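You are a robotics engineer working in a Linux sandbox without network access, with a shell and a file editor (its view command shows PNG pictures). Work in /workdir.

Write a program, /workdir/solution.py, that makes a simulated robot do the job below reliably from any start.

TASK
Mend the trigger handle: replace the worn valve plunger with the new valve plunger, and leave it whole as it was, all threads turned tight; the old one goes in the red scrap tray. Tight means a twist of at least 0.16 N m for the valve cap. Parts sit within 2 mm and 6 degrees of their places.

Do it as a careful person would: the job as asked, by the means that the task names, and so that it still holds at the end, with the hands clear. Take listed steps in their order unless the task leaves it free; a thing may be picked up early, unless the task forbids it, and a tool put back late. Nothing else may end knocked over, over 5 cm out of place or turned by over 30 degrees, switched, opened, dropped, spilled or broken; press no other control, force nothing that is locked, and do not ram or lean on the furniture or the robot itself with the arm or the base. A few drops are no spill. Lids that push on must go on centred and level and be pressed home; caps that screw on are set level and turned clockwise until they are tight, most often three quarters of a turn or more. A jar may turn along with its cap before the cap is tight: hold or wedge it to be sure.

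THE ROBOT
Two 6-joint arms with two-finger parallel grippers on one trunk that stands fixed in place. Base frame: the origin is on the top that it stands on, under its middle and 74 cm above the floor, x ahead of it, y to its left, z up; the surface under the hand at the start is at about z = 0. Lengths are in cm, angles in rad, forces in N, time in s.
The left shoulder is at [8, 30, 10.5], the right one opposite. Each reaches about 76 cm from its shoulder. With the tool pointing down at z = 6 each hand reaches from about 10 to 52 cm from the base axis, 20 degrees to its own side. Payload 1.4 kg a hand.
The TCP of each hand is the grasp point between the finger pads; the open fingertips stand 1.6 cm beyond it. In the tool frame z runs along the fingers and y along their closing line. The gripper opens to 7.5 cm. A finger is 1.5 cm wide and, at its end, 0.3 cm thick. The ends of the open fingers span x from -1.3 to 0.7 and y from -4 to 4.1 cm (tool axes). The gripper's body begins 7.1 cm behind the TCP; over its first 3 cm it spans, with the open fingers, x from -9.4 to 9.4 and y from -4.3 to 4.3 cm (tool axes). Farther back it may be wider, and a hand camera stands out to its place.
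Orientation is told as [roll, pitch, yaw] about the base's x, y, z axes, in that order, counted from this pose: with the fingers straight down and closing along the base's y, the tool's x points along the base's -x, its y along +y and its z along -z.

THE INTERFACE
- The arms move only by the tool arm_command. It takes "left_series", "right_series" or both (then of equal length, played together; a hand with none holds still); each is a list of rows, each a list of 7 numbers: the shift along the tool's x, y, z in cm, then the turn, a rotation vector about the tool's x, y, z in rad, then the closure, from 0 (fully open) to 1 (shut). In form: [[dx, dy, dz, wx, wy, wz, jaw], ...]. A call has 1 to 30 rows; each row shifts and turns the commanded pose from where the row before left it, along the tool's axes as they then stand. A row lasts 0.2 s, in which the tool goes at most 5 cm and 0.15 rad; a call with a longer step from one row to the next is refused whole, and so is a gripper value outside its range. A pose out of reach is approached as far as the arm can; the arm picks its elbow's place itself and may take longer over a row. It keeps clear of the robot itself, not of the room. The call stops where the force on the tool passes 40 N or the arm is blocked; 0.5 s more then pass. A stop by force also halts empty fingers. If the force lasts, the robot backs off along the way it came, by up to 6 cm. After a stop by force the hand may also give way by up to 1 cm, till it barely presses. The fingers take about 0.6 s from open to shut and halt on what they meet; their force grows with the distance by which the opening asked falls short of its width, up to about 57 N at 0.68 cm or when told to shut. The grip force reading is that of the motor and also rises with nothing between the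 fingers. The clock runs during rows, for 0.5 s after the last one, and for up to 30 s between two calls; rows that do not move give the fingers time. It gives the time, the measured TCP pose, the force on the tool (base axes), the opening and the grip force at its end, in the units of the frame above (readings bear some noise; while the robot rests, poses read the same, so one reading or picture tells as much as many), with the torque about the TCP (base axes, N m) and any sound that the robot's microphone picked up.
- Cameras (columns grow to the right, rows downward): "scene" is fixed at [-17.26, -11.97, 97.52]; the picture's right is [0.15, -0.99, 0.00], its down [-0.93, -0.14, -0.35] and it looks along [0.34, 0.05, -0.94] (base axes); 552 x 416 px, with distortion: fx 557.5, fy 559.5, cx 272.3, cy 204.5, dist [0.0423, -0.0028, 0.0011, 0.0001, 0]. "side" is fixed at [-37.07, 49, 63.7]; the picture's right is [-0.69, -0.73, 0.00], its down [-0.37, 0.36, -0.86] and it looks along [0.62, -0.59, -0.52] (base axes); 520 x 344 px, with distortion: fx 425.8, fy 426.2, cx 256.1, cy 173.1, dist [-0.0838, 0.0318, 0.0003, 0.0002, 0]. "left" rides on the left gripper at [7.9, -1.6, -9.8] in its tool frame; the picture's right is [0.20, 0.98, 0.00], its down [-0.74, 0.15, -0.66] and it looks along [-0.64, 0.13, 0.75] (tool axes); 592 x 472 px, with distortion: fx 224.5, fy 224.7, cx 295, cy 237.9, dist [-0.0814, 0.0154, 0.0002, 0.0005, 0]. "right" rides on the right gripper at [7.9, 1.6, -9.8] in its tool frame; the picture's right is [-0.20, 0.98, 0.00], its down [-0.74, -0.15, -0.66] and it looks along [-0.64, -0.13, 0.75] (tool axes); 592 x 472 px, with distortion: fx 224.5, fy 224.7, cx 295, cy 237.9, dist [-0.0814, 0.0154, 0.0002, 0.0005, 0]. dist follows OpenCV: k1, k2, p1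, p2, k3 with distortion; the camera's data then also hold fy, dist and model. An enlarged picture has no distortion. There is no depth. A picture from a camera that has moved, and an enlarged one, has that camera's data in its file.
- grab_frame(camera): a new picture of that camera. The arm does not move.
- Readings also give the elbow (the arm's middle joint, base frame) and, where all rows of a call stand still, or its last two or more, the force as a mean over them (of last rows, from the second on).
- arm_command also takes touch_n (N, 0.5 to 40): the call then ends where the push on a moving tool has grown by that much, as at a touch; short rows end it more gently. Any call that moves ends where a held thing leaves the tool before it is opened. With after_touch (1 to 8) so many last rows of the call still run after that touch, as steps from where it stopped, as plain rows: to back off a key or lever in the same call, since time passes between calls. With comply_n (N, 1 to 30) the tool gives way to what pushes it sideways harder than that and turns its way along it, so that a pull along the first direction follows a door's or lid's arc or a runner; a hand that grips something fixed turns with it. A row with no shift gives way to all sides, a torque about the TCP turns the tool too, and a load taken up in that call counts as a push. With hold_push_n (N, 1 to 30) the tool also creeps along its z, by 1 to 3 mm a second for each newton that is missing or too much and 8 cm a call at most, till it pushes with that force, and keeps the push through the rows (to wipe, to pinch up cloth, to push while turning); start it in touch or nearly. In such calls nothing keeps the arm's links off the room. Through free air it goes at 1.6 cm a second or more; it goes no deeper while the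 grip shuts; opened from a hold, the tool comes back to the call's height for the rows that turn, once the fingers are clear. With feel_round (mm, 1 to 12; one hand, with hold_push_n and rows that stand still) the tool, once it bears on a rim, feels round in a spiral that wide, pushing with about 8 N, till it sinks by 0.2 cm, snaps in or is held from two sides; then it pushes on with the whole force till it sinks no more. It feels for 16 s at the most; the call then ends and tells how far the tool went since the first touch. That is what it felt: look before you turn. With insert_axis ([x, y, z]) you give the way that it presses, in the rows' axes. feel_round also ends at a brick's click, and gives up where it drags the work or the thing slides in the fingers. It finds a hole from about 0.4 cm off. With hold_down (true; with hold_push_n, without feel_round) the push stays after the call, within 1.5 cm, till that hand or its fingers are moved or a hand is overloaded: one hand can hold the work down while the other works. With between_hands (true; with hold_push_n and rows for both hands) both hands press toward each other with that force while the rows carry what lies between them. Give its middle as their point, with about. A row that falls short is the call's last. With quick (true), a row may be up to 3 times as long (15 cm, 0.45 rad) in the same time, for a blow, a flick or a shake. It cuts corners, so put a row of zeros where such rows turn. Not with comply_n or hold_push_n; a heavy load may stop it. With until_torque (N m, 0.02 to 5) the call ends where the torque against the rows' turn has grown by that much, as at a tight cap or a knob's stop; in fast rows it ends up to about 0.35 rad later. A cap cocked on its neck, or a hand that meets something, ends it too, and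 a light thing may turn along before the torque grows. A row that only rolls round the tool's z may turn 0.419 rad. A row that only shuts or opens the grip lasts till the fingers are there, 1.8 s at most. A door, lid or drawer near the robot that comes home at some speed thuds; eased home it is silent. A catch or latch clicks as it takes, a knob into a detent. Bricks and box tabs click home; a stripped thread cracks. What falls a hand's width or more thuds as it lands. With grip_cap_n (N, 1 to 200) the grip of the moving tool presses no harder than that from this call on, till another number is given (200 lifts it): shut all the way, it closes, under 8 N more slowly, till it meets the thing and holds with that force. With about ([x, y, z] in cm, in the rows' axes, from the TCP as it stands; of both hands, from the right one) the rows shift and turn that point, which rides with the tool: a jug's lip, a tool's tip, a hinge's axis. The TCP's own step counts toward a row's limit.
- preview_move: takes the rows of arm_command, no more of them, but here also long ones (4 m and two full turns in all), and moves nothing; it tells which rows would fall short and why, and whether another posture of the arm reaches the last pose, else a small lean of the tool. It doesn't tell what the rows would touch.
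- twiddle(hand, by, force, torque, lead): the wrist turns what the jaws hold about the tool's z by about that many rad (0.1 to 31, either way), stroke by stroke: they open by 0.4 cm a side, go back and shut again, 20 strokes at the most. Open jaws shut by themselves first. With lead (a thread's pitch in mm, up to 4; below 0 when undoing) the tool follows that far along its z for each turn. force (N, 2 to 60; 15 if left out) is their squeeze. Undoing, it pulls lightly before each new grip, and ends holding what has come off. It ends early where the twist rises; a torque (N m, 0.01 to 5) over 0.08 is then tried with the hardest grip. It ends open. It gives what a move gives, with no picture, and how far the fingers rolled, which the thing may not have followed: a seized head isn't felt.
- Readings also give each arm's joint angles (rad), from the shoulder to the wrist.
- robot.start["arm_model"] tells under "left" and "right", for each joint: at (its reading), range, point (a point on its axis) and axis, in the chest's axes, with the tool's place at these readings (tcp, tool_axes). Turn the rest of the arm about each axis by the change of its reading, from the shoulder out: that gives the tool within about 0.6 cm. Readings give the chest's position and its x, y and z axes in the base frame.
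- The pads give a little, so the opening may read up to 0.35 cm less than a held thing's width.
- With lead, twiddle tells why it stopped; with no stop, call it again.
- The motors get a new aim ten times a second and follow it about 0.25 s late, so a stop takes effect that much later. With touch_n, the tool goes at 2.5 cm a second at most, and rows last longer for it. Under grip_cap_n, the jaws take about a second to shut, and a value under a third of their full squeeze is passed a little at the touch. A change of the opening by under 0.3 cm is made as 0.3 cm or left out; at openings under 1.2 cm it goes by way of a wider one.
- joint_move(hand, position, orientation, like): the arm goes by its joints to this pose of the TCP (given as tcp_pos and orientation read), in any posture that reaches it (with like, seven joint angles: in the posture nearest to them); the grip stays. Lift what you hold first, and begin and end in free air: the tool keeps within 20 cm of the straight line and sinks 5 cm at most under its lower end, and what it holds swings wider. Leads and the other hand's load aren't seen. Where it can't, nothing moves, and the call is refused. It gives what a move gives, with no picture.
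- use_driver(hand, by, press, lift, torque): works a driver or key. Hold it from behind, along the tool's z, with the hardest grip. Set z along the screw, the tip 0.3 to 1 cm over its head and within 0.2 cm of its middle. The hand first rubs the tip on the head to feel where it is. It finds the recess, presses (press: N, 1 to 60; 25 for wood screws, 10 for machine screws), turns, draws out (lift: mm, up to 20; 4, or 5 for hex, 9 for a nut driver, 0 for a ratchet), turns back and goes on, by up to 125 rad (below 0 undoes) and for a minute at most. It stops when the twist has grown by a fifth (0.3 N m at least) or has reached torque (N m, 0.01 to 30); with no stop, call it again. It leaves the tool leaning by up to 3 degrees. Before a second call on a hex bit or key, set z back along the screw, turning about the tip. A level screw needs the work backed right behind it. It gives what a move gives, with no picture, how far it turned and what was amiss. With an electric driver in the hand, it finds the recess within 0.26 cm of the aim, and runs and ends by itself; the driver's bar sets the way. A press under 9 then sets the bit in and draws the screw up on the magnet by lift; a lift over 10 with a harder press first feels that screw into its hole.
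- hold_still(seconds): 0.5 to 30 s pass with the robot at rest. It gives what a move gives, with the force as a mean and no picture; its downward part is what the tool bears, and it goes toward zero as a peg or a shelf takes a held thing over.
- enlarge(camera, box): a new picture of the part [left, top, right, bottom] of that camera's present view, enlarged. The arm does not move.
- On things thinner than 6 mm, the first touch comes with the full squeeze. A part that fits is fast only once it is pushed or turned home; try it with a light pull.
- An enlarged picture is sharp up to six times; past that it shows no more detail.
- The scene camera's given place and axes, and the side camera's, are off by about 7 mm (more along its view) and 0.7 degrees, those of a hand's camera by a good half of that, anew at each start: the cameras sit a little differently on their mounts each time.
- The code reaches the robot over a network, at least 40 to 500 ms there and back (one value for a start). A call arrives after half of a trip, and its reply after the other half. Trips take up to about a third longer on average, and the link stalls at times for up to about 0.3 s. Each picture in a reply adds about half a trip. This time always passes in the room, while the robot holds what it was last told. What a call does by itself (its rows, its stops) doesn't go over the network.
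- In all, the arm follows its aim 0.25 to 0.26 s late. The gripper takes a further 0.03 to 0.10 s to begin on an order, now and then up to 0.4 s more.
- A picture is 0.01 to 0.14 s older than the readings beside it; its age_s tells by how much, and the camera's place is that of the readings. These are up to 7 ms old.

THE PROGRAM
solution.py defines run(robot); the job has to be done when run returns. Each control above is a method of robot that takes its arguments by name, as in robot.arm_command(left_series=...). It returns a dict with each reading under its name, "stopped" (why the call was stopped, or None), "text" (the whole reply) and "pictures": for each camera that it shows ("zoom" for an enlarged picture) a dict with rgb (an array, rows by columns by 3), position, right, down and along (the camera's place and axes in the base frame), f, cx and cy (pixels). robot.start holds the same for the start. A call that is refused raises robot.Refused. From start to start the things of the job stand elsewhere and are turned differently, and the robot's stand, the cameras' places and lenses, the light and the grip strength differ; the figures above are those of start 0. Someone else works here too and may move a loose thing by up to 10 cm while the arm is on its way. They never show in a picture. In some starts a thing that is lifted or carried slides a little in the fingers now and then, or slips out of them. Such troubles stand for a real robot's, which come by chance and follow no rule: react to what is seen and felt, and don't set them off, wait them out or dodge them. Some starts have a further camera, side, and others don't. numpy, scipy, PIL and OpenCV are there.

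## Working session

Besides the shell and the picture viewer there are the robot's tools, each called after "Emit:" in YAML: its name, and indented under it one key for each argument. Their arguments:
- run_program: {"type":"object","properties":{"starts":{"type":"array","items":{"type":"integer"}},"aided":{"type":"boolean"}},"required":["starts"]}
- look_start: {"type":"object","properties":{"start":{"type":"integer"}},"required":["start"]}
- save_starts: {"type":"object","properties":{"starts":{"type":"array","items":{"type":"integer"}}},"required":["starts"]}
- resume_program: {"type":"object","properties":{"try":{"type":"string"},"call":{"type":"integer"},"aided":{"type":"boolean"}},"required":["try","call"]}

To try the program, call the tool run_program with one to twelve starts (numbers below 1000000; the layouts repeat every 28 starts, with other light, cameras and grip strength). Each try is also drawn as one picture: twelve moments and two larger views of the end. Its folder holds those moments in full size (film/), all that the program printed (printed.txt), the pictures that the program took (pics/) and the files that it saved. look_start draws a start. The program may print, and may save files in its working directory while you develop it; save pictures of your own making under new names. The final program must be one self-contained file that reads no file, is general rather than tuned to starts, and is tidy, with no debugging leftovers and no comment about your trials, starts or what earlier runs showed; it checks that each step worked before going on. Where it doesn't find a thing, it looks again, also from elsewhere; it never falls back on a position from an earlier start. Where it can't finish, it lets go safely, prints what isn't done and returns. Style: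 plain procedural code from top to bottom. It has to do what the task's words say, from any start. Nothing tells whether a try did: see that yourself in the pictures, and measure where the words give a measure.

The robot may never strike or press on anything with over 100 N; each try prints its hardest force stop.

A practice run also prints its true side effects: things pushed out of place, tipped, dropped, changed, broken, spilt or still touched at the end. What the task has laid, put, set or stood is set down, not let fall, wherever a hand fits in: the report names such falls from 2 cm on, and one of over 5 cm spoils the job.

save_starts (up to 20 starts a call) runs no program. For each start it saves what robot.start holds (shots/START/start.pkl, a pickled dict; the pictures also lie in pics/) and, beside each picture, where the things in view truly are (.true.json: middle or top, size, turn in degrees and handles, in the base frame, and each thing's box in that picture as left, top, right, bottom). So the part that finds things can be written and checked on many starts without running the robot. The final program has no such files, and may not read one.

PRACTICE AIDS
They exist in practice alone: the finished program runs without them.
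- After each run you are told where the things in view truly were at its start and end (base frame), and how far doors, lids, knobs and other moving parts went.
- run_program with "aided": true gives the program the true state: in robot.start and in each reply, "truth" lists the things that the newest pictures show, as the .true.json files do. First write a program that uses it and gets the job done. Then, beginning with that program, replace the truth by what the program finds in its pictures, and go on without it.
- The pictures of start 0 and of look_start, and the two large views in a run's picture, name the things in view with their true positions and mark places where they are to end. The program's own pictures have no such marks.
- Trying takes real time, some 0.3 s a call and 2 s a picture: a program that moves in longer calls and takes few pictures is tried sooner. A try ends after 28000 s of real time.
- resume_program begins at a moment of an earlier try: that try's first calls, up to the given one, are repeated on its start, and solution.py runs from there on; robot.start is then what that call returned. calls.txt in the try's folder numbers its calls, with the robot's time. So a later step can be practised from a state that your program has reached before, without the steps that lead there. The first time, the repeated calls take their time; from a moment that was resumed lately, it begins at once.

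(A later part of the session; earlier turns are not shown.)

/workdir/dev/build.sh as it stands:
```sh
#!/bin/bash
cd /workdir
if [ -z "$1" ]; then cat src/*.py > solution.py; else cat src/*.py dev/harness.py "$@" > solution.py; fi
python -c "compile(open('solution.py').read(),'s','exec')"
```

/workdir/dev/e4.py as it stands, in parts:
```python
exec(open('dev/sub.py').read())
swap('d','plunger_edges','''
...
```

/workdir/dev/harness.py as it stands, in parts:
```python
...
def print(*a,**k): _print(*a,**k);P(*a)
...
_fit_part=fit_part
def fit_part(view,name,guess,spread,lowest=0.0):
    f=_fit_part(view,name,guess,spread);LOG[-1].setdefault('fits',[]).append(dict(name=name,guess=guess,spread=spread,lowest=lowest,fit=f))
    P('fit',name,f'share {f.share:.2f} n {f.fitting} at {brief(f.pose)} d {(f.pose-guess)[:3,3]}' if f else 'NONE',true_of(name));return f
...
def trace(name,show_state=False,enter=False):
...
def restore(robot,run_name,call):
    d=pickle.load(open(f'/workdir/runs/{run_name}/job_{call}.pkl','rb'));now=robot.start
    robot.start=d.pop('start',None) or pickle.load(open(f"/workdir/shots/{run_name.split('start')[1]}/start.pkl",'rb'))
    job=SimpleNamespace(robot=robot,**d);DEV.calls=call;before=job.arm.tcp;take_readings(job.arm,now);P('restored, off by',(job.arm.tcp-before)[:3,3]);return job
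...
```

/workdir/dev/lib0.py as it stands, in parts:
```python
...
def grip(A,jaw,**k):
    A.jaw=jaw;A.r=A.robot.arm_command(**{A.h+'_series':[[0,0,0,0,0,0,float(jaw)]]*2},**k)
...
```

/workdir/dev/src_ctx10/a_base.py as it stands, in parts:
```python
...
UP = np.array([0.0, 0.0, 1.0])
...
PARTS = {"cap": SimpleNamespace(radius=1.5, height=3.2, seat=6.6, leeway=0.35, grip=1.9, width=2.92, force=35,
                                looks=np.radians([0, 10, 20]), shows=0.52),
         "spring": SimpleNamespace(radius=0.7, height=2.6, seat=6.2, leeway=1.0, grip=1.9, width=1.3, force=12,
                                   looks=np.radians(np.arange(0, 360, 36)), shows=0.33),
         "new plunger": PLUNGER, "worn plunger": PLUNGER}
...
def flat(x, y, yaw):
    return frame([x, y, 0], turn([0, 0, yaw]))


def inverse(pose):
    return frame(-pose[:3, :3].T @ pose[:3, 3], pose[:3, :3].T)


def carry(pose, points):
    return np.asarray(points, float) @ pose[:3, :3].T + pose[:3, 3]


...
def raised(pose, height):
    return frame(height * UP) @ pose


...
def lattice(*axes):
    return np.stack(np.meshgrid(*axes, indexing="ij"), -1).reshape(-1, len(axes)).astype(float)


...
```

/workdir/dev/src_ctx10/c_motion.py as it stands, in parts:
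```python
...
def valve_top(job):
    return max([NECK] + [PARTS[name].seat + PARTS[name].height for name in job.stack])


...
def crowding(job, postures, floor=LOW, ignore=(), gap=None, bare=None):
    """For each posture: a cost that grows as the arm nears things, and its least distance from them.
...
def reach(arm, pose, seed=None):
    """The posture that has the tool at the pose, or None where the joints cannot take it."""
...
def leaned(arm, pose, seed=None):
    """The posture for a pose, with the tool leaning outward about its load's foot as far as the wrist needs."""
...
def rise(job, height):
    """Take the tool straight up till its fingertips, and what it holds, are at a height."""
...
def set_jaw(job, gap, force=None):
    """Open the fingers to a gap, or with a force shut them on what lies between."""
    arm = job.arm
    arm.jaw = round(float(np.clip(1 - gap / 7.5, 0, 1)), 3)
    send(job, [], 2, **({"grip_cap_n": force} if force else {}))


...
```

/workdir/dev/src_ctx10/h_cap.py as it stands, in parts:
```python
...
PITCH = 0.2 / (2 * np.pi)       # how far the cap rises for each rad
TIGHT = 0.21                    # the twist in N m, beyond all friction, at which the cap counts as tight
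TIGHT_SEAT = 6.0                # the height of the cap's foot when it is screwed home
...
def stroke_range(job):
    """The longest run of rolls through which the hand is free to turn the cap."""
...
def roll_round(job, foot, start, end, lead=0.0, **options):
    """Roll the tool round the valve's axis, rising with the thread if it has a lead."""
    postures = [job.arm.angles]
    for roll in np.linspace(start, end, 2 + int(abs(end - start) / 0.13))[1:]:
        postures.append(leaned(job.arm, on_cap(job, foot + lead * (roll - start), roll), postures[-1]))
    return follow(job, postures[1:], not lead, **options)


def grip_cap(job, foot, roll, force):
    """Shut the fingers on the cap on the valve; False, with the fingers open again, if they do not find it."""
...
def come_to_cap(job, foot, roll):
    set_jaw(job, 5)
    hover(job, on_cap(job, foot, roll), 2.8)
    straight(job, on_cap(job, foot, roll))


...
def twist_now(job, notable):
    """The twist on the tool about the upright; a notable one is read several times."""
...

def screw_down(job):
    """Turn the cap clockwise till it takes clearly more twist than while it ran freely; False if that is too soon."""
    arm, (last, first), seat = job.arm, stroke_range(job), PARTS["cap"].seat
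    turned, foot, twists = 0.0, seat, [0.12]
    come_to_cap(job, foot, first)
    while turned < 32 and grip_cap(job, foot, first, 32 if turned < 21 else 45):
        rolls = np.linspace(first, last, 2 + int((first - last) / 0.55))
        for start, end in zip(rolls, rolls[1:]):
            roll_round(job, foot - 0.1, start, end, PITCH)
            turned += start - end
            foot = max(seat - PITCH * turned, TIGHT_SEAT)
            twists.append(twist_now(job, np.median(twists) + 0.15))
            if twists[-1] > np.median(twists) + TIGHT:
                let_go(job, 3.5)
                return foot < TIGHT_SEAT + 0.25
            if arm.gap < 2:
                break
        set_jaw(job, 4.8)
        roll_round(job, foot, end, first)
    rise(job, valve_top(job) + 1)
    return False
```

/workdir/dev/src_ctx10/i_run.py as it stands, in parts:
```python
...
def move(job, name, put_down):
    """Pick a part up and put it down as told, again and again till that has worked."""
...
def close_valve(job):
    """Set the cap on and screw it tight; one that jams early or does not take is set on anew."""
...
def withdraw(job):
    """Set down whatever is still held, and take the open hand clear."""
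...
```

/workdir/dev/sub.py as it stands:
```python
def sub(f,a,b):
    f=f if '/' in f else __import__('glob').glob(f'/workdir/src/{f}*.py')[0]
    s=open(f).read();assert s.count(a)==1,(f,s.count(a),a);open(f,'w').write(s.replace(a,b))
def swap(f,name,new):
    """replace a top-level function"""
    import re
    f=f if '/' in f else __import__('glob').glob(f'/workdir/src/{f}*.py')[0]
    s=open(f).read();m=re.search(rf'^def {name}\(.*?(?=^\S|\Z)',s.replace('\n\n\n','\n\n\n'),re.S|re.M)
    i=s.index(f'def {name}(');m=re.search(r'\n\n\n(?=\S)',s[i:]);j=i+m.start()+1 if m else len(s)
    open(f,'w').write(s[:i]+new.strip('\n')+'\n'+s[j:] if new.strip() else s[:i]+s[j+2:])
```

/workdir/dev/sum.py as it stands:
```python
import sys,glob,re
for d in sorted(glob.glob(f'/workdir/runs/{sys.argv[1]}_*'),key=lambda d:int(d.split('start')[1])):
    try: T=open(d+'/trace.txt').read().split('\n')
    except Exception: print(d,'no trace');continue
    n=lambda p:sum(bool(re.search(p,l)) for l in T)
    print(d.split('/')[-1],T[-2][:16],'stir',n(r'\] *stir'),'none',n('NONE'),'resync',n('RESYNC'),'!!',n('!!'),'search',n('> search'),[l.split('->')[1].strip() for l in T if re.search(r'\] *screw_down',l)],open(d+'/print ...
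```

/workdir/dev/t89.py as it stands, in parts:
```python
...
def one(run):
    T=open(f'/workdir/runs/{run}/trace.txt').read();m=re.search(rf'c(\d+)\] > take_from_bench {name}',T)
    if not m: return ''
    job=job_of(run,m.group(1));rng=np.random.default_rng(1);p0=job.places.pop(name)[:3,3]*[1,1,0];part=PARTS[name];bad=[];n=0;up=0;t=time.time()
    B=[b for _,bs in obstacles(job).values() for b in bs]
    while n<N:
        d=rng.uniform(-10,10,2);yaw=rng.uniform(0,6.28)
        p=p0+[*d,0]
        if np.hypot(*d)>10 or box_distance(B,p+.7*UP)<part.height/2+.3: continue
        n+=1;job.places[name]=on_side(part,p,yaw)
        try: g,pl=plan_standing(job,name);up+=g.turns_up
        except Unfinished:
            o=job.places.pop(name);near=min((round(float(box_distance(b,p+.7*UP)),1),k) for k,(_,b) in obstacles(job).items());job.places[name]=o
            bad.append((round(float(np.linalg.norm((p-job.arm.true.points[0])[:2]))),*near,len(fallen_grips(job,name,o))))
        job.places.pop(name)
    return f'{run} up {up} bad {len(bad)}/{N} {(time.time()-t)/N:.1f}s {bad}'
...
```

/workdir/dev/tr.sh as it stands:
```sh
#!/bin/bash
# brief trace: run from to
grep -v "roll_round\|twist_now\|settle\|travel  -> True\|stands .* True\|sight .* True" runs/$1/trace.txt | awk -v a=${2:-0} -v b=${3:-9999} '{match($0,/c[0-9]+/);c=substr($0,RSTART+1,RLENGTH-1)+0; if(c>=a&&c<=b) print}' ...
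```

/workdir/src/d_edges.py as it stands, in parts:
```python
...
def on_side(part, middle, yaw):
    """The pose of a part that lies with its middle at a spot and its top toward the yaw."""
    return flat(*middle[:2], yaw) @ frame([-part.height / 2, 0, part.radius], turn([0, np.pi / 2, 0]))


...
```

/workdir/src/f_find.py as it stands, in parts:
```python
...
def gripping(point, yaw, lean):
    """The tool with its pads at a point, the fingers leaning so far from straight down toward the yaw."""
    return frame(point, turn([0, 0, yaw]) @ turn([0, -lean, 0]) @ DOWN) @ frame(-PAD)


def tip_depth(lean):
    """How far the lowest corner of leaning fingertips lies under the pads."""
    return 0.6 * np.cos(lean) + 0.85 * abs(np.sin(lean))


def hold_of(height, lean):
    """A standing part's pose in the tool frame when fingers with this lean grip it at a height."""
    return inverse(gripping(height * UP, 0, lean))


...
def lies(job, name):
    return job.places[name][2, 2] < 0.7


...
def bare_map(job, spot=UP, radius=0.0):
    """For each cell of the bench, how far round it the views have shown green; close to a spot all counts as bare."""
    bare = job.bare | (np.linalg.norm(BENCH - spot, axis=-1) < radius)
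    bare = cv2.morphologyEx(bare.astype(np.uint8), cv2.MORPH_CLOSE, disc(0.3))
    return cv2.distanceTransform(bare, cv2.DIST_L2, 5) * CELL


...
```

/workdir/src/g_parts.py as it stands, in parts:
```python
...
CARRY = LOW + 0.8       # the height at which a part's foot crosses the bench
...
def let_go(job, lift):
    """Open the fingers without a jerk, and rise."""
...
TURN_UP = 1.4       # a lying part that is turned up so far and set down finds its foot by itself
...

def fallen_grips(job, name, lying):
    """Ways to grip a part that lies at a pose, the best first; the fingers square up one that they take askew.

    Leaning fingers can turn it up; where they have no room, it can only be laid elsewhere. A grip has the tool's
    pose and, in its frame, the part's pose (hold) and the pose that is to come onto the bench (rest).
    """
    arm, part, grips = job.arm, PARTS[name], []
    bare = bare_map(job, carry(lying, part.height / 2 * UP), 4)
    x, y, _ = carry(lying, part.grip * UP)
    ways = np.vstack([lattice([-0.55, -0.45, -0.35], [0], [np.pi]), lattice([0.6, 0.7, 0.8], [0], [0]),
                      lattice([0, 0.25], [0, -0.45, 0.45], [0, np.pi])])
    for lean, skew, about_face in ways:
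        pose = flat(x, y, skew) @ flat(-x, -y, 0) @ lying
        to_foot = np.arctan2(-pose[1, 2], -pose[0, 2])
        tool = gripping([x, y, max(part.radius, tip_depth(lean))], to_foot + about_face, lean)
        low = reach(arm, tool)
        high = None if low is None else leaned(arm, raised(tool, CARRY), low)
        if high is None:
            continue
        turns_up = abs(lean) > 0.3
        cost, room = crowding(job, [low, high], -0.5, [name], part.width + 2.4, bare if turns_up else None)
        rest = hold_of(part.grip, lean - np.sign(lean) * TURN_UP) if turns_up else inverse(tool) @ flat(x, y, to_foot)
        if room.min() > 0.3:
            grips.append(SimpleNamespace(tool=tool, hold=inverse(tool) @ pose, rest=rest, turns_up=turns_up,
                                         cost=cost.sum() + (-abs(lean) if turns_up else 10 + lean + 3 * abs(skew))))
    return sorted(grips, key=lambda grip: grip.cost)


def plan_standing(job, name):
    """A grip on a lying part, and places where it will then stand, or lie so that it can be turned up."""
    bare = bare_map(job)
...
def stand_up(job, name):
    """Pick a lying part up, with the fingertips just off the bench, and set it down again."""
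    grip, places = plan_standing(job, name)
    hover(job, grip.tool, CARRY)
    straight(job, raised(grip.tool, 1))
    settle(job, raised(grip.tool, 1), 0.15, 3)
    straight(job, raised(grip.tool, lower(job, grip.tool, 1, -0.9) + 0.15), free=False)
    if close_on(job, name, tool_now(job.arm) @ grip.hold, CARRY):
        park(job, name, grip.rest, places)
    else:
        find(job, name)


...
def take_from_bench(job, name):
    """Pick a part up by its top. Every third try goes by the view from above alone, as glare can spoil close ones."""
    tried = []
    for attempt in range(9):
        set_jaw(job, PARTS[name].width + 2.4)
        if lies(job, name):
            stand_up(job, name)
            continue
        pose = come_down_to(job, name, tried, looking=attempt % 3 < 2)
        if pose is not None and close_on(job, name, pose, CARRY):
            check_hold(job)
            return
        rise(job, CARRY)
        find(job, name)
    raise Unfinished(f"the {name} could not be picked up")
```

```bash
cd /workdir && python - <<'EOF'
exec(open('dev/sub.py').read())
swap('g','fallen_grips','''
def fallen_grips(job, name, lying):
    """Ways to grip a part that lies at a pose, the best first; the fingers square up one that they take askew.

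    Leaning fingers can turn it up; where they have no room, it can only be laid elsewhere. A grip has the tool's
    pose and, in its frame, the part's pose (hold) and the pose that is to come onto the bench (rest).
    """
    arm, part, grips = job.arm, PARTS[name], []
    middle, yaw = carry(lying, part.height / 2 * UP), np.arctan2(lying[1, 2], lying[0, 2])
    bare, ends = bare_map(job, middle, 4), [0, np.pi] if name == "spring" else [0]
    ways = np.vstack([lattice([1], [-0.65, -0.55, -0.45, -0.35], [0], [np.pi], ends),
                      lattice([1], [0.6, 0.7, 0.8], [0], [0], ends),
                      lattice([0], [0, 0.25, -0.25, 0.5, -0.5], [0, -0.45, 0.45], [0, np.pi], [0])])
    for turns_up, lean, skew, about_face, end in ways:
        x, y, _ = carry(on_side(part, middle, yaw + end), part.grip * UP)
        pose = flat(x, y, skew) @ flat(-x, -y, 0) @ on_side(part, middle, yaw + end)
        to_foot = yaw + end + skew + np.pi
        tool = gripping([x, y, max(part.radius, tip_depth(lean))], to_foot + about_face, lean)
        low = reach(arm, tool)
        high = None if low is None else leaned(arm, raised(tool, CARRY), low)
        if high is None:
            continue
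        cost, room = crowding(job, [low, high], -0.5, [name], part.width + 1.6, bare if abs(lean) > 0.3 else None)
        rest = hold_of(part.grip, lean - np.sign(lean) * TURN_UP) if turns_up else inverse(tool) @ flat(x, y, to_foot)
        if room.min() > 0.2:
            awkward = -abs(lean) if turns_up else 10 + 2 * abs(lean) + 3 * abs(skew)
            grips.append(SimpleNamespace(tool=tool, hold=inverse(tool) @ pose, rest=rest, turns_up=turns_up,
                                         cost=cost.sum() + awkward))
    return sorted(grips, key=lambda grip: grip.cost)
''')
sub('g','''    grip, places = plan_standing(job, name)
    hover''','''    grip, places = plan_standing(job, name)
    set_jaw(job, PARTS[name].width + 1.6)
    hover''')
sub('g','''        set_jaw(job, PARTS[name].width + 2.4)
        if lies(job, name):
            stand_up(job, name)
            continue
''','''        if lies(job, name):
            stand_up(job, name)
            continue
        set_jaw(job, PARTS[name].width + 2.4)
''')
EOF
sed -i 's/Pool(3)/Pool(2)/' dev/t89.py; OMP_NUM_THREADS=1 timeout 570 python dev/t89.py spring 12
```

```text
034_start1209 up 3.0 bad 2/12 1.4s [(24, 1.9, 'leaflet', 0), (13, 1.7, 'handle', 0)]

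034_start1262 up 2.0 bad 1/12 1.1s [(26, 1.8, 'leaflet', 0)]

034_start1330 up 7.0 bad 0/12 0.7s []
034_start1361 up 7.0 bad 0/12 1.3s []
034_start1392 up 4.0 bad 2/12 1.3s [(15, 2.0, 'cap', 0), (19, 1.7, 'tray', 0)]
034_start1421 up 6.0 bad 0/12 1.5s []
034_start1450 up 7.0 bad 0/12 1.3s []
034_start1487 up 3.0 bad 1/12 1.0s [(22, 2.0, 'leaflet', 0)]
036_start1519 up 3.0 bad 3/12 0.6s [(25, 2.4, 'handle', 0), (10, 8.2, 'leaflet', 0), (11, 7.2, 'leaflet', 0)]
036_start1524 up 6.0 bad 1/12 1.1s [(20, 3.2, 'leaflet', 0)]
036_start1553 up 10.0 bad 0/12 0.9s []
036_start1584 up 8.0 bad 0/12 1.5s []
036_start1614 up 5.0 bad 2/12 1.6s [(35, 1.6, 'handle', 0), (29, 1.9, 'handle', 0)]
036_start1629 up 8.0 bad 0/12 1.2s []
```

```bash
cd /workdir && cat dev/x6.py | head -30; cat > dev/x7.py <<'EOF'
def _run(robot):
    job=restore(robot,'036_start1519',179)
    cv2.imwrite('before.png',robot.grab_frame(camera='side')['pictures']['side']['rgb'][:,:,::-1])
    move(job,'spring',insert);close_valve(job);withdraw(job)
EOF
dev/build.sh dev/x7.py
```

```text
def _run(robot):
    job=restore(robot,'028_start13',157);catch_up(job,'028_start13',231);arm=job.arm;arm.held=None;arm.jaw=round(1-arm.gap/7.5,3)
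    for v in job.views: v.bare=None
    job.recent=0;job.stack=[];job.places={k:v for k,v in job.places.items() if k not in PARTS}
    for n,p in {'spring':[29,-27.5],'worn plunger':[27,-36.6],'cap':[21.8,-13],'new plunger':[37,-35.3]}.items(): job.places[n]=frame([*p,0])
    try:
        for n in PARTS: find(job,n)
        move(job,'worn plunger',scrap);move(job,'new plunger',insert);move(job,'spring',insert);close_valve(job)
    except Unfinished as e: print('STOP',e)
    withdraw(job)
```

Emit:
resume_program:
  try: "036_start1519"
  call: 179

```text
start 1519: the program ran to its end; ended at 664 s after 168 calls; force stops 0; side effects: none; picture: runs/037_start1519/film.png
truly, at the start (base frame, cm): new valve plunger middle [16.8, 0.3, 2.3], turned 95.0 degrees; valve cap middle [39.2, -24.4, 7.6], turned 135.0 degrees; red scrap tray top [58.3, -47.6, 0.4], turned 108.0 degrees; leaflet middle [25.2, -53.6, 13.3], turned 140.0 degrees; red scrap tray middle [58.3, -47.6, 1.5], turned 108.0 degrees; spares board middle [24.4, -6.0, 0.8], turned 135.0 degrees
truly, at the end (base frame, cm): new valve plunger middle [39.3, -24.4, 6.3], turned 30.0 degrees; valve spring middle [39.3, -24.4, 7.5], turned 53.0 degrees; valve cap middle [39.2, -24.4, 7.6], turned 170.0 degrees; worn valve plunger middle [56.7, -45.6, 1.1], turned -151.0 degrees; red scrap tray top [58.3, -47.6, 0.4], turned 108.0 degrees; spares board middle [24.4, -6.0, 0.8], turned 135.0 degrees; leaflet middle [25.2, -53.6, 13.3], turned 140.0 degrees; red scrap tray middle [58.3, -47.6, 1.5], turned 108.0 degrees
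```

```bash
cd /workdir && dev/tr.sh 037_start1519 0 9999 130 | head -50; python - <<'EOF'
import cv2
im=cv2.imread('/workdir/runs/037_start1519/before.png');cv2.imwrite('/workdir/dev/m.png',cv2.resize(im[120:280,240:460],None,fx=3,fy=3,interpolation=cv2.INTER_CUBIC))
EOF
```

```text
[354s c179] restored, off by [-0.02 0.02 0. ]
[354s c180] > take_from_bench spring
[358s c183] fit spring NONE 
[358s c183] stands spring -> False 
[358s c183] > find spring
[363s c184] lookout [ 24.06 -22.01 -0.06] -> True 
[363s c185] fit spring NONE 
[363s c185] stands spring -> False 
[363s c187] fit spring NONE 
[363s c187] fallen spring share 0.25 at [ 19.45 -27.89 0.7 ] tilt[-44.9 -35.6] 
[363s c187] find spring -> None 
[363s c187] > stand_up spring
[383s c196] lower 1 -0.90 -> 0.09 tcp [ 19.26 -27.93 1.9 ] tilt[-23.5 -18.6] gap 3.06
[391s c199] close_on spring 5.30 -> True tcp [ 19.4 -27.96 7.39] tilt[-23.1 -18.5] gap 1.28 foot [ 17.49 -29.48 6.24] tilt[44.8 35
[391s c199] > park spring ([ 22. -16. 0.] tilt[0. 0.], [ 38. -38. 0.] tilt[0. 0.], [ 34. -40. 0.] tilt[0. 0.])
[398s c201] crowded [ 22. -16. 0.] -> False 
[406s c206] lower 0.80 -0.90 -> 0.19 tcp [ 21.27 -15.77 2.75] tilt[42.4 -8.3] gap 1.28 foot [ 21.97 -15.88 0.14] tilt[ 9.4 -2.6]
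[412s c209] > find spring
[416s c210] lookout [ 21.97 -15.88 0.14] -> True 
[416s c211] fit spring share 0.59 n 45 at [ 21.7 -16.12 0.09] tilt[ 1. -0.2] d [-0.28 -0.23 -0.06] 
[416s c211] find spring -> None 
[416s c211] park spring ([ 22. -16. 0.] tilt[0. 0.], [ 38. -38. 0.] tilt[0. 0.], [ 34. -40. 0.] tilt[0. 0.]) -> True 
[416s c211] stand_up spring -> None 
[431s c217] close_on spring 5.30 -> True tcp [ 21.66 -16.14 8.23] tilt[-0.2 -0. ] gap 1.32 foot [ 21.65 -16.14 5.4 ] tilt[0.1 0.1]
[431s c218] fit spring share 0.73 n 113 at [ 21.72 -16.04 5.42] tilt[-0.3 -0.3] d [0.07 0.1 0.03] 
[431s c218] take_from_bench spring -> None 
[431s c218] > insert spring
[436s c220] fit spring share 0.70 n 105 at [ 39.22 -24.51 9.33] tilt[-0.3 -0.2] d [ 0.01 0.01 -0. ] 
[459s c237] lower 2.60 -0.40 -> -0.04 tcp [ 39.1 -24.2 8.97] tilt[-0.4 -0.3] gap 1.32 foot [ 39.21 -24.19 6.16] tilt[-0.1 -0. ]
[463s c240] insert spring -> True 
[463s c240] > take_from_bench cap
[469s c243] fit cap share 0.88 n 153 at [ 31.92 -29.83 0.18] tilt[ 0.7 -1. ] d [-0.05 0.02 -0.08] 
[472s c245] fit cap share 0.95 n 166 at [ 31.99 -29.86 0.04] tilt[ 0.8 -1.2] d [ 0.07 -0.03 -0.14] 
[481s c249] close_on cap 5.30 -> True tcp [ 31.96 -29.8 8.35] tilt[-0.1 0. ] gap 2.9 foot [ 31.96 -29.8 5.46] tilt[-0.1 0.1]
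[481s c250] fit cap share 0.93 n 150 at [ 32.06 -29.87 5.53] tilt[ 1.3 -0.6] d [ 0.09 -0.07 0.07] 
[481s c250] take_from_bench cap -> None 
[481s c250] > insert cap
[486s c252] fit cap share 0.75 n 120 at [ 39.48 -24.09 9.57] tilt[-6.1 -1.4] d [-0.04 0.01 0.08] 
[507s c269] lower 2.50 -0.40 -> 0.07 tcp [ 39.05 -24.33 9.4 ] tilt[1. 0.3] gap 2.9 foot [ 39.19 -24.28 6.67] tilt[-0. 0.]
[511s c272] insert cap -> True 
[511s c272] > screw_down 
[511s c272] stroke_range -> (-1.50, 1.50) 
[661s c345] screw_down -> True 
[664s c347] END
```

View /workdir/dev/m.png

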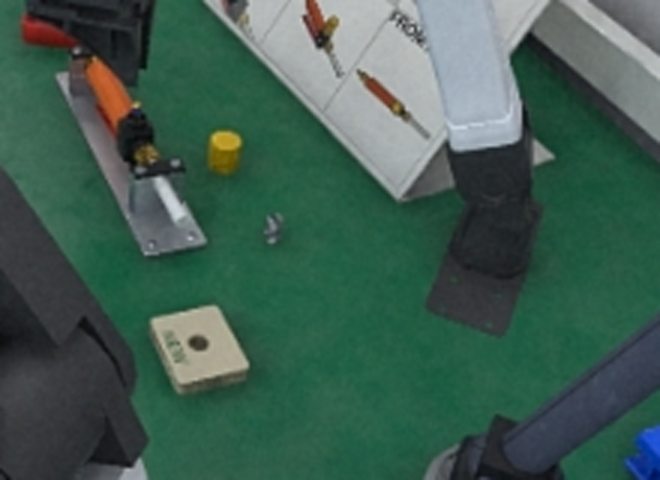

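```bash
cd /workdir && sed -i 's/^def fit_part(view,name,guess,spread,lowest=0.0):/def fit_part(view,name,guess,spread,lowest=0.0):/' dev/harness.py && dev/build.sh dev/none.py && awk 'length>120' src/*.py
```

```text
(no output)
```

Emit:
run_program:
  starts: [1701,1730,1759,1788,1817,1846,1875,1904,1933,1962]

```text
start 1701: the program ran to its end; ended at 578 s after 324 calls; force stops 0; side effects: none; picture: runs/038_start1701/film.png
truly, at the start (base frame, cm): new valve plunger middle [22.9, -57.6, 2.3], turned 10.0 degrees; valve cap middle [14.5, -20.0, 7.6], turned -90.0 degrees; red scrap tray top [14.6, 6.8, 0.4], turned -92.0 degrees; leaflet middle [45.6, -26.6, 13.3], turned -94.0 degrees; spares board middle [12.0, -43.5, 0.8], turned -90.0 degrees; red scrap tray middle [14.6, 6.8, 1.5], turned -92.0 degrees
truly, at the end (base frame, cm): new valve plunger middle [14.5, -20.0, 6.3], turned 114.0 degrees; valve spring middle [14.5, -20.0, 7.5], turned 49.0 degrees; valve cap middle [14.5, -20.0, 7.6], turned -62.0 degrees; worn valve plunger middle [14.5, 7.4, 2.7], turned -94.0 degrees; red scrap tray top [14.6, 6.8, 0.4], turned -92.0 degrees; spares board middle [12.0, -43.5, 0.8], turned -90.0 degrees; red scrap tray middle [14.6, 6.8, 1.5], turned -92.0 degrees; leaflet middle [45.6, -26.6, 13.3], turned -94.0 degrees

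start 1730: the program ran to its end; ended at 534 s after 290 calls; force stops 0; side effects: none; picture: runs/038_start1730/film.png
truly, at the start (base frame, cm): new valve plunger middle [22.1, 18.3, 2.3], turned 93.0 degrees; valve cap middle [14.5, 20.0, 7.6], turned -90.0 degrees; red scrap tray top [10.9, 48.0, 0.4], turned -99.0 degrees; leaflet middle [40.4, 25.1, 13.3], turned -90.0 degrees; plain trigger housing middle [46.9, -30.9, 2.3], turned -91.0 degrees; returns bench stock tray middle [50.0, -31.0, 2.3], turned -89.0 degrees; plain trigger housing middle [53.1, -30.8, 2.3], turned -86.0 degrees; red scrap tray middle [10.9, 48.0, 1.5], turned -99.0 degrees; spares board middle [12.0, -3.5, 0.8], turned -90.0 degrees
truly, at the end (base frame, cm): new valve plunger middle [14.5, 20.0, 6.3], turned 103.0 degrees; valve spring middle [14.5, 20.0, 7.5], turned -84.0 degrees; valve cap middle [14.5, 20.0, 7.6], turned -68.0 degrees; worn valve plunger middle [10.8, 48.1, 2.7], turned 21.0 degrees; red scrap tray top [10.9, 48.0, 0.4], turned -99.0 degrees; plain trigger housing middle [46.9, -30.9, 2.3], turned -91.0 degrees; returns bench stock tray middle [50.0, -31.0, 2.3], turned -89.0 degrees; plain trigger housing middle [53.1, -30.8, 2.3], turned -86.0 degrees; leaflet middle [40.4, 25.1, 13.3], turned -90.0 degrees; spares board middle [12.0, -3.5, 0.8], turned -90.0 degrees; red scrap tray middle [10.9, 48.0, 1.5], turned -99.0 degrees

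start 1759: the program ran to its end; ended at 631 s after 334 calls; force stops 0; side effects: none; picture: runs/038_start1759/film.png
truly, at the start (base frame, cm): new valve plunger middle [21.0, 1.4, 2.3], turned -43.0 degrees; valve cap middle [14.5, 20.0, 7.6], turned -90.0 degrees; red scrap tray top [7.1, 52.2, 0.4], turned -128.0 degrees; plain trigger housing middle [46.9, -30.9, 2.3], turned -91.0 degrees; returns bench stock tray middle [50.0, -31.0, 2.3], turned -89.0 degrees; plain trigger housing middle [53.1, -30.8, 2.3], turned -86.0 degrees; leaflet middle [46.0, 8.2, 13.3], turned -82.0 degrees; red scrap tray middle [7.1, 52.2, 1.5], turned -128.0 degrees; spares board middle [12.0, -3.5, 0.8], turned -90.0 degrees
truly, at the end (base frame, cm): new valve plunger middle [14.5, 20.0, 6.2], turned -22.0 degrees; valve spring middle [14.4, 20.0, 7.5], turned 137.0 degrees; valve cap middle [14.5, 20.0, 7.6], turned -29.0 degrees; worn valve plunger middle [7.0, 52.5, 2.7], turned 41.0 degrees; red scrap tray top [7.1, 52.2, 0.4], turned -128.0 degrees; plain trigger housing middle [46.9, -30.9, 2.3], turned -91.0 degrees; returns bench stock tray middle [50.0, -31.0, 2.3], turned -89.0 degrees; plain trigger housing middle [53.1, -30.8, 2.3], turned -86.0 degrees; spares board middle [12.0, -3.5, 0.8], turned -90.0 degrees; leaflet middle [46.0, 8.2, 13.3], turned -82.0 degrees; red scrap tray middle [7.1, 52.2, 1.5], turned -128.0 degrees

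start 1788: the program ran to its end; ended at 677 s after 321 calls; force stops 0; side effects: none; picture: runs/038_start1788/film.png
truly, at the start (base frame, cm): new valve plunger middle [21.6, -38.9, 2.3], turned 171.0 degrees; valve cap middle [14.5, -20.0, 7.6], turned -90.0 degrees; red scrap tray top [12.6, 12.6, 0.4], turned -124.0 degrees; spares board middle [12.0, -43.5, 0.8], turned -90.0 degrees; leaflet middle [37.3, -30.6, 13.3], turned -82.0 degrees; red scrap tray middle [12.6, 12.6, 1.5], turned -124.0 degrees; plain trigger housing middle [46.9, -70.9, 2.3], turned -91.0 degrees; returns bench stock tray middle [50.0, -71.0, 2.3], turned -89.0 degrees
truly, at the end (base frame, cm): new valve plunger middle [14.5, -20.0, 6.3], turned -88.0 degrees; valve spring middle [14.5, -20.0, 7.5], turned -31.0 degrees; valve cap middle [14.5, -20.0, 7.6], turned -42.0 degrees; worn valve plunger middle [11.8, 9.0, 2.7], turned -114.0 degrees; red scrap tray top [12.6, 12.6, 0.4], turned -124.0 degrees; leaflet middle [37.3, -30.6, 13.3], turned -82.0 degrees; spares board middle [12.0, -43.5, 0.8], turned -90.0 degrees; red scrap tray middle [12.6, 12.6, 1.5], turned -124.0 degrees

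start 1817: the program ran to its end; ended at 564 s after 291 calls; force stops 0; side effects: none; picture: runs/038_start1817/film.png
truly, at the start (base frame, cm): new valve plunger middle [20.9, 22.3, 2.3], turned 41.0 degrees; valve cap middle [14.5, 20.0, 7.6], turned -90.0 degrees; red scrap tray top [12.7, 49.5, 0.4], turned -115.0 degrees; plain trigger housing middle [46.9, -30.9, 2.3], turned -91.0 degrees; leaflet middle [41.3, 24.0, 13.3], turned -103.0 degrees; returns bench stock tray middle [50.0, -31.0, 2.3], turned -89.0 degrees; plain trigger housing middle [53.1, -30.8, 2.3], turned -86.0 degrees; red scrap tray middle [12.7, 49.5, 1.5], turned -115.0 degrees; spares board middle [12.0, -3.5, 0.8], turned -90.0 degrees
truly, at the end (base frame, cm): new valve plunger middle [14.5, 20.0, 6.3], turned 56.0 degrees; valve spring middle [14.5, 20.0, 7.5], turned -92.0 degrees; valve cap middle [14.5, 20.0, 7.6], turned -68.0 degrees; worn valve plunger middle [12.3, 49.0, 2.7], turned 28.0 degrees; red scrap tray top [12.7, 49.5, 0.4], turned -115.0 degrees; plain trigger housing middle [46.9, -30.9, 2.3], turned -91.0 degrees; returns bench stock tray middle [50.0, -31.0, 2.3], turned -89.0 degrees; plain trigger housing middle [53.1, -30.8, 2.3], turned -86.0 degrees; leaflet middle [41.3, 24.0, 13.3], turned -103.0 degrees; spares board middle [12.0, -3.5, 0.8], turned -90.0 degrees; red scrap tray middle [12.7, 49.5, 1.5], turned -115.0 degrees

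start 1846: the program ran to its end; ended at 654 s after 311 calls; force stops 0; side effects: none; picture: runs/038_start1846/film.png
truly, at the start (base frame, cm): new valve plunger middle [10.3, -15.0, 2.3], turned -49.0 degrees; valve cap middle [14.5, 20.0, 7.6], turned -90.0 degrees; red scrap tray top [21.9, 51.1, 0.4], turned -111.0 degrees; plain trigger housing middle [46.9, -30.9, 2.3], turned -91.0 degrees; returns bench stock tray middle [50.0, -31.0, 2.3], turned -89.0 degrees; plain trigger housing middle [53.1, -30.8, 2.3], turned -86.0 degrees; red scrap tray middle [21.9, 51.1, 1.5], turned -111.0 degrees; leaflet middle [36.4, 8.6, 13.3], turned -92.0 degrees; spares board middle [12.0, -3.5, 0.8], turned -90.0 degrees
truly, at the end (base frame, cm): new valve plunger middle [14.5, 20.0, 6.3], turned 89.0 degrees; valve spring middle [14.5, 20.0, 7.5], turned -97.0 degrees; valve cap middle [14.5, 20.0, 7.6], turned -31.0 degrees; worn valve plunger middle [21.9, 51.2, 2.7], turned -18.0 degrees; red scrap tray top [21.9, 51.1, 0.4], turned -111.0 degrees; plain trigger housing middle [46.9, -30.9, 2.3], turned -91.0 degrees; returns bench stock tray middle [50.0, -31.0, 2.3], turned -89.0 degrees; plain trigger housing middle [53.1, -30.8, 2.3], turned -86.0 degrees; leaflet middle [36.4, 8.6, 13.3], turned -92.0 degrees; spares board middle [12.0, -3.5, 0.8], turned -90.0 degrees; red scrap tray middle [21.9, 51.1, 1.5], turned -111.0 degrees
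Picking up again: the worn plunger slipped out of the fingers.

start 1875: the program ran to its end; ended at 566 s after 298 calls; force stops 0; side effects: none; picture: runs/038_start1875/film.png
truly, at the start (base frame, cm): new valve plunger middle [22.1, 19.6, 2.3], turned 115.0 degrees; valve cap middle [14.5, 20.0, 7.6], turned -90.0 degrees; red scrap tray top [10.7, 51.4, 0.4], turned -83.0 degrees; plain trigger housing middle [46.9, -30.9, 2.3], turned -91.0 degrees; returns bench stock tray middle [50.0, -31.0, 2.3], turned -89.0 degrees; plain trigger housing middle [53.1, -30.8, 2.3], turned -86.0 degrees; leaflet middle [46.4, 17.5, 13.3], turned -84.0 degrees; red scrap tray middle [10.7, 51.4, 1.5], turned -83.0 degrees; spares board middle [12.0, -3.5, 0.8], turned -90.0 degrees
truly, at the end (base frame, cm): new valve plunger middle [14.5, 20.0, 6.3], turned 98.0 degrees; valve spring middle [14.4, 20.0, 7.5], turned -70.0 degrees; valve cap middle [14.5, 20.0, 7.6], turned -40.0 degrees; worn valve plunger middle [11.1, 51.8, 2.7], turned 38.0 degrees; red scrap tray top [10.7, 51.4, 0.4], turned -83.0 degrees; plain trigger housing middle [46.9, -30.9, 2.3], turned -91.0 degrees; returns bench stock tray middle [50.0, -31.0, 2.3], turned -89.0 degrees; plain trigger housing middle [53.1, -30.8, 2.3], turned -86.0 degrees; spares board middle [12.0, -3.5, 0.8], turned -90.0 degrees; leaflet middle [46.4, 17.5, 13.3], turned -84.0 degrees; red scrap tray middle [10.7, 51.4, 1.5], turned -83.0 degrees

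start 1904: the program ran to its end; ended at 640 s after 388 calls; force stops 0; side effects: none; picture: runs/038_start1904/film.png
truly, at the start (base frame, cm): new valve plunger middle [22.5, -24.8, 2.3], turned 138.0 degrees; valve cap middle [14.5, -20.0, 7.6], turned -90.0 degrees; red scrap tray top [17.3, 8.9, 0.4], turned -115.0 degrees; leaflet middle [40.9, -11.7, 13.3], turned -81.0 degrees; spares board middle [12.0, -43.5, 0.8], turned -90.0 degrees; red scrap tray middle [17.3, 8.9, 1.5], turned -115.0 degrees
truly, at the end (base frame, cm): new valve plunger middle [14.5, -20.0, 6.3], turned -164.0 degrees; valve spring middle [14.6, -20.0, 7.5], turned -89.0 degrees; valve cap middle [14.5, -20.0, 7.6], turned -93.0 degrees; worn valve plunger middle [17.6, 9.1, 2.7], turned -135.0 degrees; red scrap tray top [17.3, 8.9, 0.4], turned -115.0 degrees; spares board middle [12.0, -43.5, 0.8], turned -90.0 degrees; leaflet middle [40.9, -11.7, 13.3], turned -81.0 degrees; red scrap tray middle [17.3, 8.9, 1.5], turned -115.0 degrees
Picking up again: the worn plunger slipped out of the fingers.

start 1933: the program ran to its end; ended at 569 s after 332 calls; force stops 0; side effects: none; picture: runs/038_start1933/film.png
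truly, at the start (base frame, cm): new valve plunger middle [12.5, -49.5, 2.3], turned 132.0 degrees; valve cap middle [14.5, -20.0, 7.6], turned -90.0 degrees; red scrap tray top [22.0, 1.4, 0.4], turned -54.0 degrees; leaflet middle [47.9, -20.7, 13.3], turned -90.0 degrees; red scrap tray middle [22.0, 1.4, 1.5], turned -54.0 degrees; spares board middle [12.0, -44.7, 0.8], turned -68.0 degrees
truly, at the end (base frame, cm): new valve plunger middle [14.5, -20.0, 6.3], turned -118.0 degrees; valve spring middle [14.4, -20.0, 7.5], turned -146.0 degrees; valve cap middle [14.5, -20.0, 7.6], turned -53.0 degrees; worn valve plunger middle [22.0, 0.9, 2.7], turned -77.0 degrees; red scrap tray top [22.0, 1.4, 0.4], turned -54.0 degrees; red scrap tray middle [22.0, 1.4, 1.5], turned -54.0 degrees; spares board middle [12.0, -44.7, 0.8], turned -68.0 degrees; leaflet middle [47.9, -20.7, 13.3], turned -90.0 degrees

start 1962: the program ran to its end; ended at 584 s after 304 calls; force stops 0; side effects: none; picture: runs/038_start1962/film.png
truly, at the start (base frame, cm): new valve plunger middle [15.2, 3.3, 2.3], turned -116.0 degrees; valve cap middle [14.5, 20.0, 7.6], turned -90.0 degrees; red scrap tray top [16.5, 47.9, 0.4], turned -104.0 degrees; plain trigger housing middle [46.9, -30.9, 2.3], turned -91.0 degrees; red scrap tray middle [16.5, 47.9, 1.5], turned -104.0 degrees; returns bench stock tray middle [50.0, -31.0, 2.3], turned -89.0 degrees; plain trigger housing middle [53.1, -30.8, 2.3], turned -86.0 degrees; leaflet middle [36.4, 27.1, 13.3], turned -85.0 degrees; spares board middle [12.0, -3.5, 0.8], turned -90.0 degrees
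truly, at the end (base frame, cm): new valve plunger middle [14.5, 20.0, 6.3], turned -83.0 degrees; valve spring middle [14.5, 20.0, 7.5], turned -51.0 degrees; valve cap middle [14.5, 20.0, 7.6], turned -71.0 degrees; worn valve plunger middle [17.2, 47.0, 2.7], turned 3.0 degrees; red scrap tray top [16.5, 47.9, 0.4], turned -104.0 degrees; plain trigger housing middle [46.9, -30.9, 2.3], turned -91.0 degrees; returns bench stock tray middle [50.0, -31.0, 2.3], turned -89.0 degrees; plain trigger housing middle [53.1, -30.8, 2.3], turned -86.0 degrees; leaflet middle [36.4, 27.1, 13.3], turned -85.0 degrees; spares board middle [12.0, -3.5, 0.8], turned -90.0 degrees; red scrap tray middle [16.5, 47.9, 1.5], turned -104.0 degrees
```

```bash
cd /workdir && python dev/sum.py 038 | cut -c1-140; for d in runs/038_* runs/036_*; do echo -n "${d#runs/} "; grep twist_now $d/trace.txt | awk '{print $(NF)}' | awk '{a[NR]=$1} END{n=NR; printf "n=%d last:", n; for(i=n-5;i<=n;i++) printf " %s",a[i]; s=0; for(i=1;i<=n-3;i++) s+=a[i]; if(n>3) printf " mean %.2f", s/(n-3); print ""}'; done; for s in 1846 1904; do n=$(grep -n "Picking up" runs/038_start$s/trace.txt | head -1 | cut -d: -f1); sed -n "$((n-4)),$((n+22))p" runs/038_start$s/trace.txt | grep -v "settle\|travel" | sed 's/slack \[[^]]*\]//; s/  */ /g' | cut -c1-130; done
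```

```text
038_start1701 [578s c324] END stir 0 none 3 resync 0 !! 0 search 1 ['True'] 
038_start1730 [534s c290] END stir 0 none 0 resync 0 !! 0 search 1 ['True'] 
038_start1759 [631s c334] END stir 0 none 3 resync 0 !! 0 search 1 ['True'] 
038_start1788 [676s c321] END stir 1 none 2 resync 0 !! 0 search 1 ['True'] 
038_start1817 [564s c291] END stir 0 none 0 resync 0 !! 0 search 1 ['True'] 
038_start1846 [654s c311] END stir 0 none 2 resync 0 !! 0 search 1 ['True'] Picking up again: the worn plunger slipped out of the fingers.
038_start1875 [566s c298] END stir 0 none 0 resync 0 !! 0 search 1 ['True'] 
038_start1904 [640s c388] END stir 0 none 0 resync 0 !! 0 search 1 ['True'] Picking up again: the worn plunger slipped out of the fingers.
038_start1933 [569s c332] END stir 1 none 2 resync 0 !! 0 search 1 ['True'] 
038_start1962 [584s c304] END stir 0 none 0 resync 0 !! 0 search 1 ['True'] 
038_start1701 n=38 last: 0.10 0.17 0.08 0.10 0.25 0.45 mean 0.11
038_start1730 n=38 last: 0.11 0.12 0.09 0.08 0.19 0.51 mean 0.11
038_start1759 n=38 last: 0.12 0.10 0.13 0.10 0.25 0.66 mean 0.11
038_start1788 n=38 last: 0.13 0.09 0.11 0.10 0.24 0.60 mean 0.10
038_start1817 n=38 last: 0.11 0.09 0.09 0.06 0.20 0.62 mean 0.09
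038_start1846 n=38 last: 0.13 0.12 0.08 0.05 0.13 0.38 mean 0.10
038_start1875 n=38 last: 0.09 0.11 0.10 0.11 0.19 0.43 mean 0.09
038_start1904 n=42 last: 0.09 0.09 0.09 0.08 0.11 0.32 mean 0.10
038_start1933 n=38 last: 0.13 0.11 0.10 0.13 0.27 0.37 mean 0.12
038_start1962 n=38 last: 0.08 0.08 0.08 0.11 0.21 0.60 mean 0.09
036_start1244 n=42 last: 0.13 0.11 0.12 0.11 0.18 0.38 mean 0.12
036_start1295 n=38 last: 0.15 0.11 0.09 0.09 0.21 0.46 mean 0.12
036_start1519 n=0 last:      
036_start1524 n=42 last: 0.10 0.12 0.10 0.11 0.16 0.44 mean 0.12
036_start1553 n=38 last: 0.12 0.10 0.14 0.14 0.20 0.52 mean 0.12
036_start1584 n=38 last: 0.13 0.13 0.13 0.09 0.15 0.38 mean 0.11
036_start1614 n=38 last: 0.13 0.14 0.08 0.11 0.17 0.45 mean 0.12
036_start1629 n=38 last: 0.11 0.09 0.11 0.15 0.22 0.39 mean 0.11
[250s c106] park spring -> True 
[250s c106] > take_from_valve worn plunger
[277s c116] Picking up again: the worn plunger slipped out of the fingers.
[277s c116] > after_slip worn plunger
[279s c117] after_slip worn plunger -> None 
[279s c117] > take_from_valve worn plunger
[290s c123] close_on worn plunger 3.85 -> True tcp [14.43 19.94 12.58] tilt[-0.2 -0.1] gap 0.76 foot [14.49 19.88 7.84] tilt[0.1 0
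[290s c124] fit worn plunger share 0.79 n 92 at [14.6 19.84 7.75] tilt[0.3 0.1] d [ 0.11 -0.04 -0.09] 
[290s c124] take_from_valve worn plunger -> True 
[290s c124] > scrap worn plunger
[310s c135] lower 1.20 -1.50 0.40 -> -0.55 tcp [21.97 51.17 4.68] tilt[-0.1 0.2] gap 0.76 foot [22.06 51.37 -0.15] tilt[ 0.1 -0. ]
[315s c139] in_tray -> True 
[315s c139] scrap worn plunger -> True 
[315s c139] > take_from_bench new plunger
[331s c143] fit new plunger share 0.92 n 155 at [ 9.82 -15.24 0.17] tilt[-0.7 1. ] d [-0.02 0.04 0.01] 
[331s c143] stands new plunger -> True 
[334s c145] fit new plunger share 0.95 n 160 at [ 9.84 -15.24 0.25] tilt[-0.7 1. ] d [ 0.01 -0. 0.09] 
[334s c145] stands new plunger -> True 
[344s c149] close_on new plunger 5.30 -> True tcp [ 9.78 -14.94 8.62] tilt[0. 0.3] gap 0.76 foot [ 9.85 -14.91 3.82] tilt[-0.1 -0.
[344s c150] fit new plunger share 0.98 n 121 at [ 9.86 -14.96 3.93] tilt[-0.7 -0.5] d [ 0. -0.05 0.11] 
[271s c158] park spring -> True 
[271s c158] > take_from_valve worn plunger
[291s c164] Picking up again: the worn plunger slipped out of the fingers.
[291s c164] > after_slip worn plunger
[292s c165] after_slip worn plunger -> None 
[292s c165] > take_from_valve worn plunger
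[304s c173] close_on worn plunger 3.85 -> True tcp [ 14.4 -19.68 12.66] tilt[-0.3 -0.1] gap 0.77 foot [ 14.36 -19.71 7.76] tilt[0.
[304s c174] fit worn plunger share 0.75 n 97 at [ 14.29 -19.74 7.7 ] tilt[1.1 0.6] d [-0.07 -0.04 -0.06] 
[304s c174] take_from_valve worn plunger -> True 
[304s c174] > scrap worn plunger
[317s c185] lower 1.20 -1.50 0.40 -> -0.52 tcp [17.34 9.68 4.84] tilt[ 1. -0.1] gap 0.77 foot [17.32 9.68 -0.12] tilt[-0.1 -0. ]
[322s c189] in_tray -> True 
[322s c189] scrap worn plunger -> True 
[322s c189] > take_from_bench new plunger
[328s c192] fit new plunger share 0.98 n 165 at [ 22.43 -24.81 -0.14] tilt[0.5 0.7] d [0.06 0.01 0.01] 
[328s c192] stands new plunger -> True 
[331s c194] fit new plunger share 0.98 n 164 at [ 22.37 -24.76 -0.17] tilt[0.6 0.7] d [-0.06 0.05 -0.03] 
[331s c194] stands new plunger -> True 
[338s c197] close_on new plunger 5.30 -> True tcp [ 22.53 -24.72 10.18] tilt[-0.2 -0.2] gap 0.77 foot [ 22.5 -24.74 5.35] tilt[0.4
[338s c198] fit new plunger share 0.97 n 120 at [ 22.52 -24.73 5.5 ] tilt[-0.2 0.4] d [0.02 0.01 0.15] 
```

```bash
cd /workdir && python - <<'EOF'
exec(open('dev/sub.py').read())
sub('h','TIGHT = 0.21 ','TIGHT = 0.25 ')
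swap('h','screw_down','''
def screw_down(job):
    """Turn the cap clockwise till it takes clearly more twist than while it ran freely; False if that is too soon."""
    arm, (last, first), seat = job.arm, stroke_range(job), PARTS["cap"].seat
    turned, foot, twists = 0.0, seat, [0.12]
    come_to_cap(job, foot, first)
    while turned < 32 and grip_cap(job, foot, first, 32 if turned < 16 else 45):
        roll = first
        while roll > last + 0.05 and arm.gap > 2:
            step = min(0.2 if twists[-1] > np.median(twists) + 0.08 else 0.5, roll - last)
            roll_round(job, foot - 0.1, roll, roll - step, PITCH)
            roll, turned = roll - step, turned + step
            foot = max(seat - PITCH * turned, TIGHT_SEAT)
            twists.append(twist_now(job, np.median(twists) + 0.15))
            if twists[-1] > np.median(twists) + TIGHT:
                let_go(job, 3.5)
                return foot < TIGHT_SEAT + 0.25
        set_jaw(job, 4.8)
        roll_round(job, foot, roll, first)
    rise(job, valve_top(job) + 1)
    return False
''')
EOF
cat > dev/tw.sh <<'EOF'
for d in runs/$1_*; do echo -n "${d#runs/} "; grep twist_now $d/trace.txt | awk '{print $(NF)}' | awk '{a[NR]=$1} END{n=NR; printf "n=%d last:", n; for(i=n-5;i<=n;i++) printf " %s",a[i]; s=0; for(i=1;i<=n-5;i++) s+=a[i]; if(n>5) printf " mean %.2f", s/(n-5); print ""}'; done
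EOF
chmod +x dev/tw.sh; dev/build.sh dev/none.py && awk 'length>120' src/*.py; python -c "print([(n,n%28) for n in (1991,2020,2049,2078,2107,2136,2165,2194,2223,2252)])"
```

```text
[(1991, 3), (2020, 4), (2049, 5), (2078, 6), (2107, 7), (2136, 8), (2165, 9), (2194, 10), (2223, 11), (2252, 12)]
```

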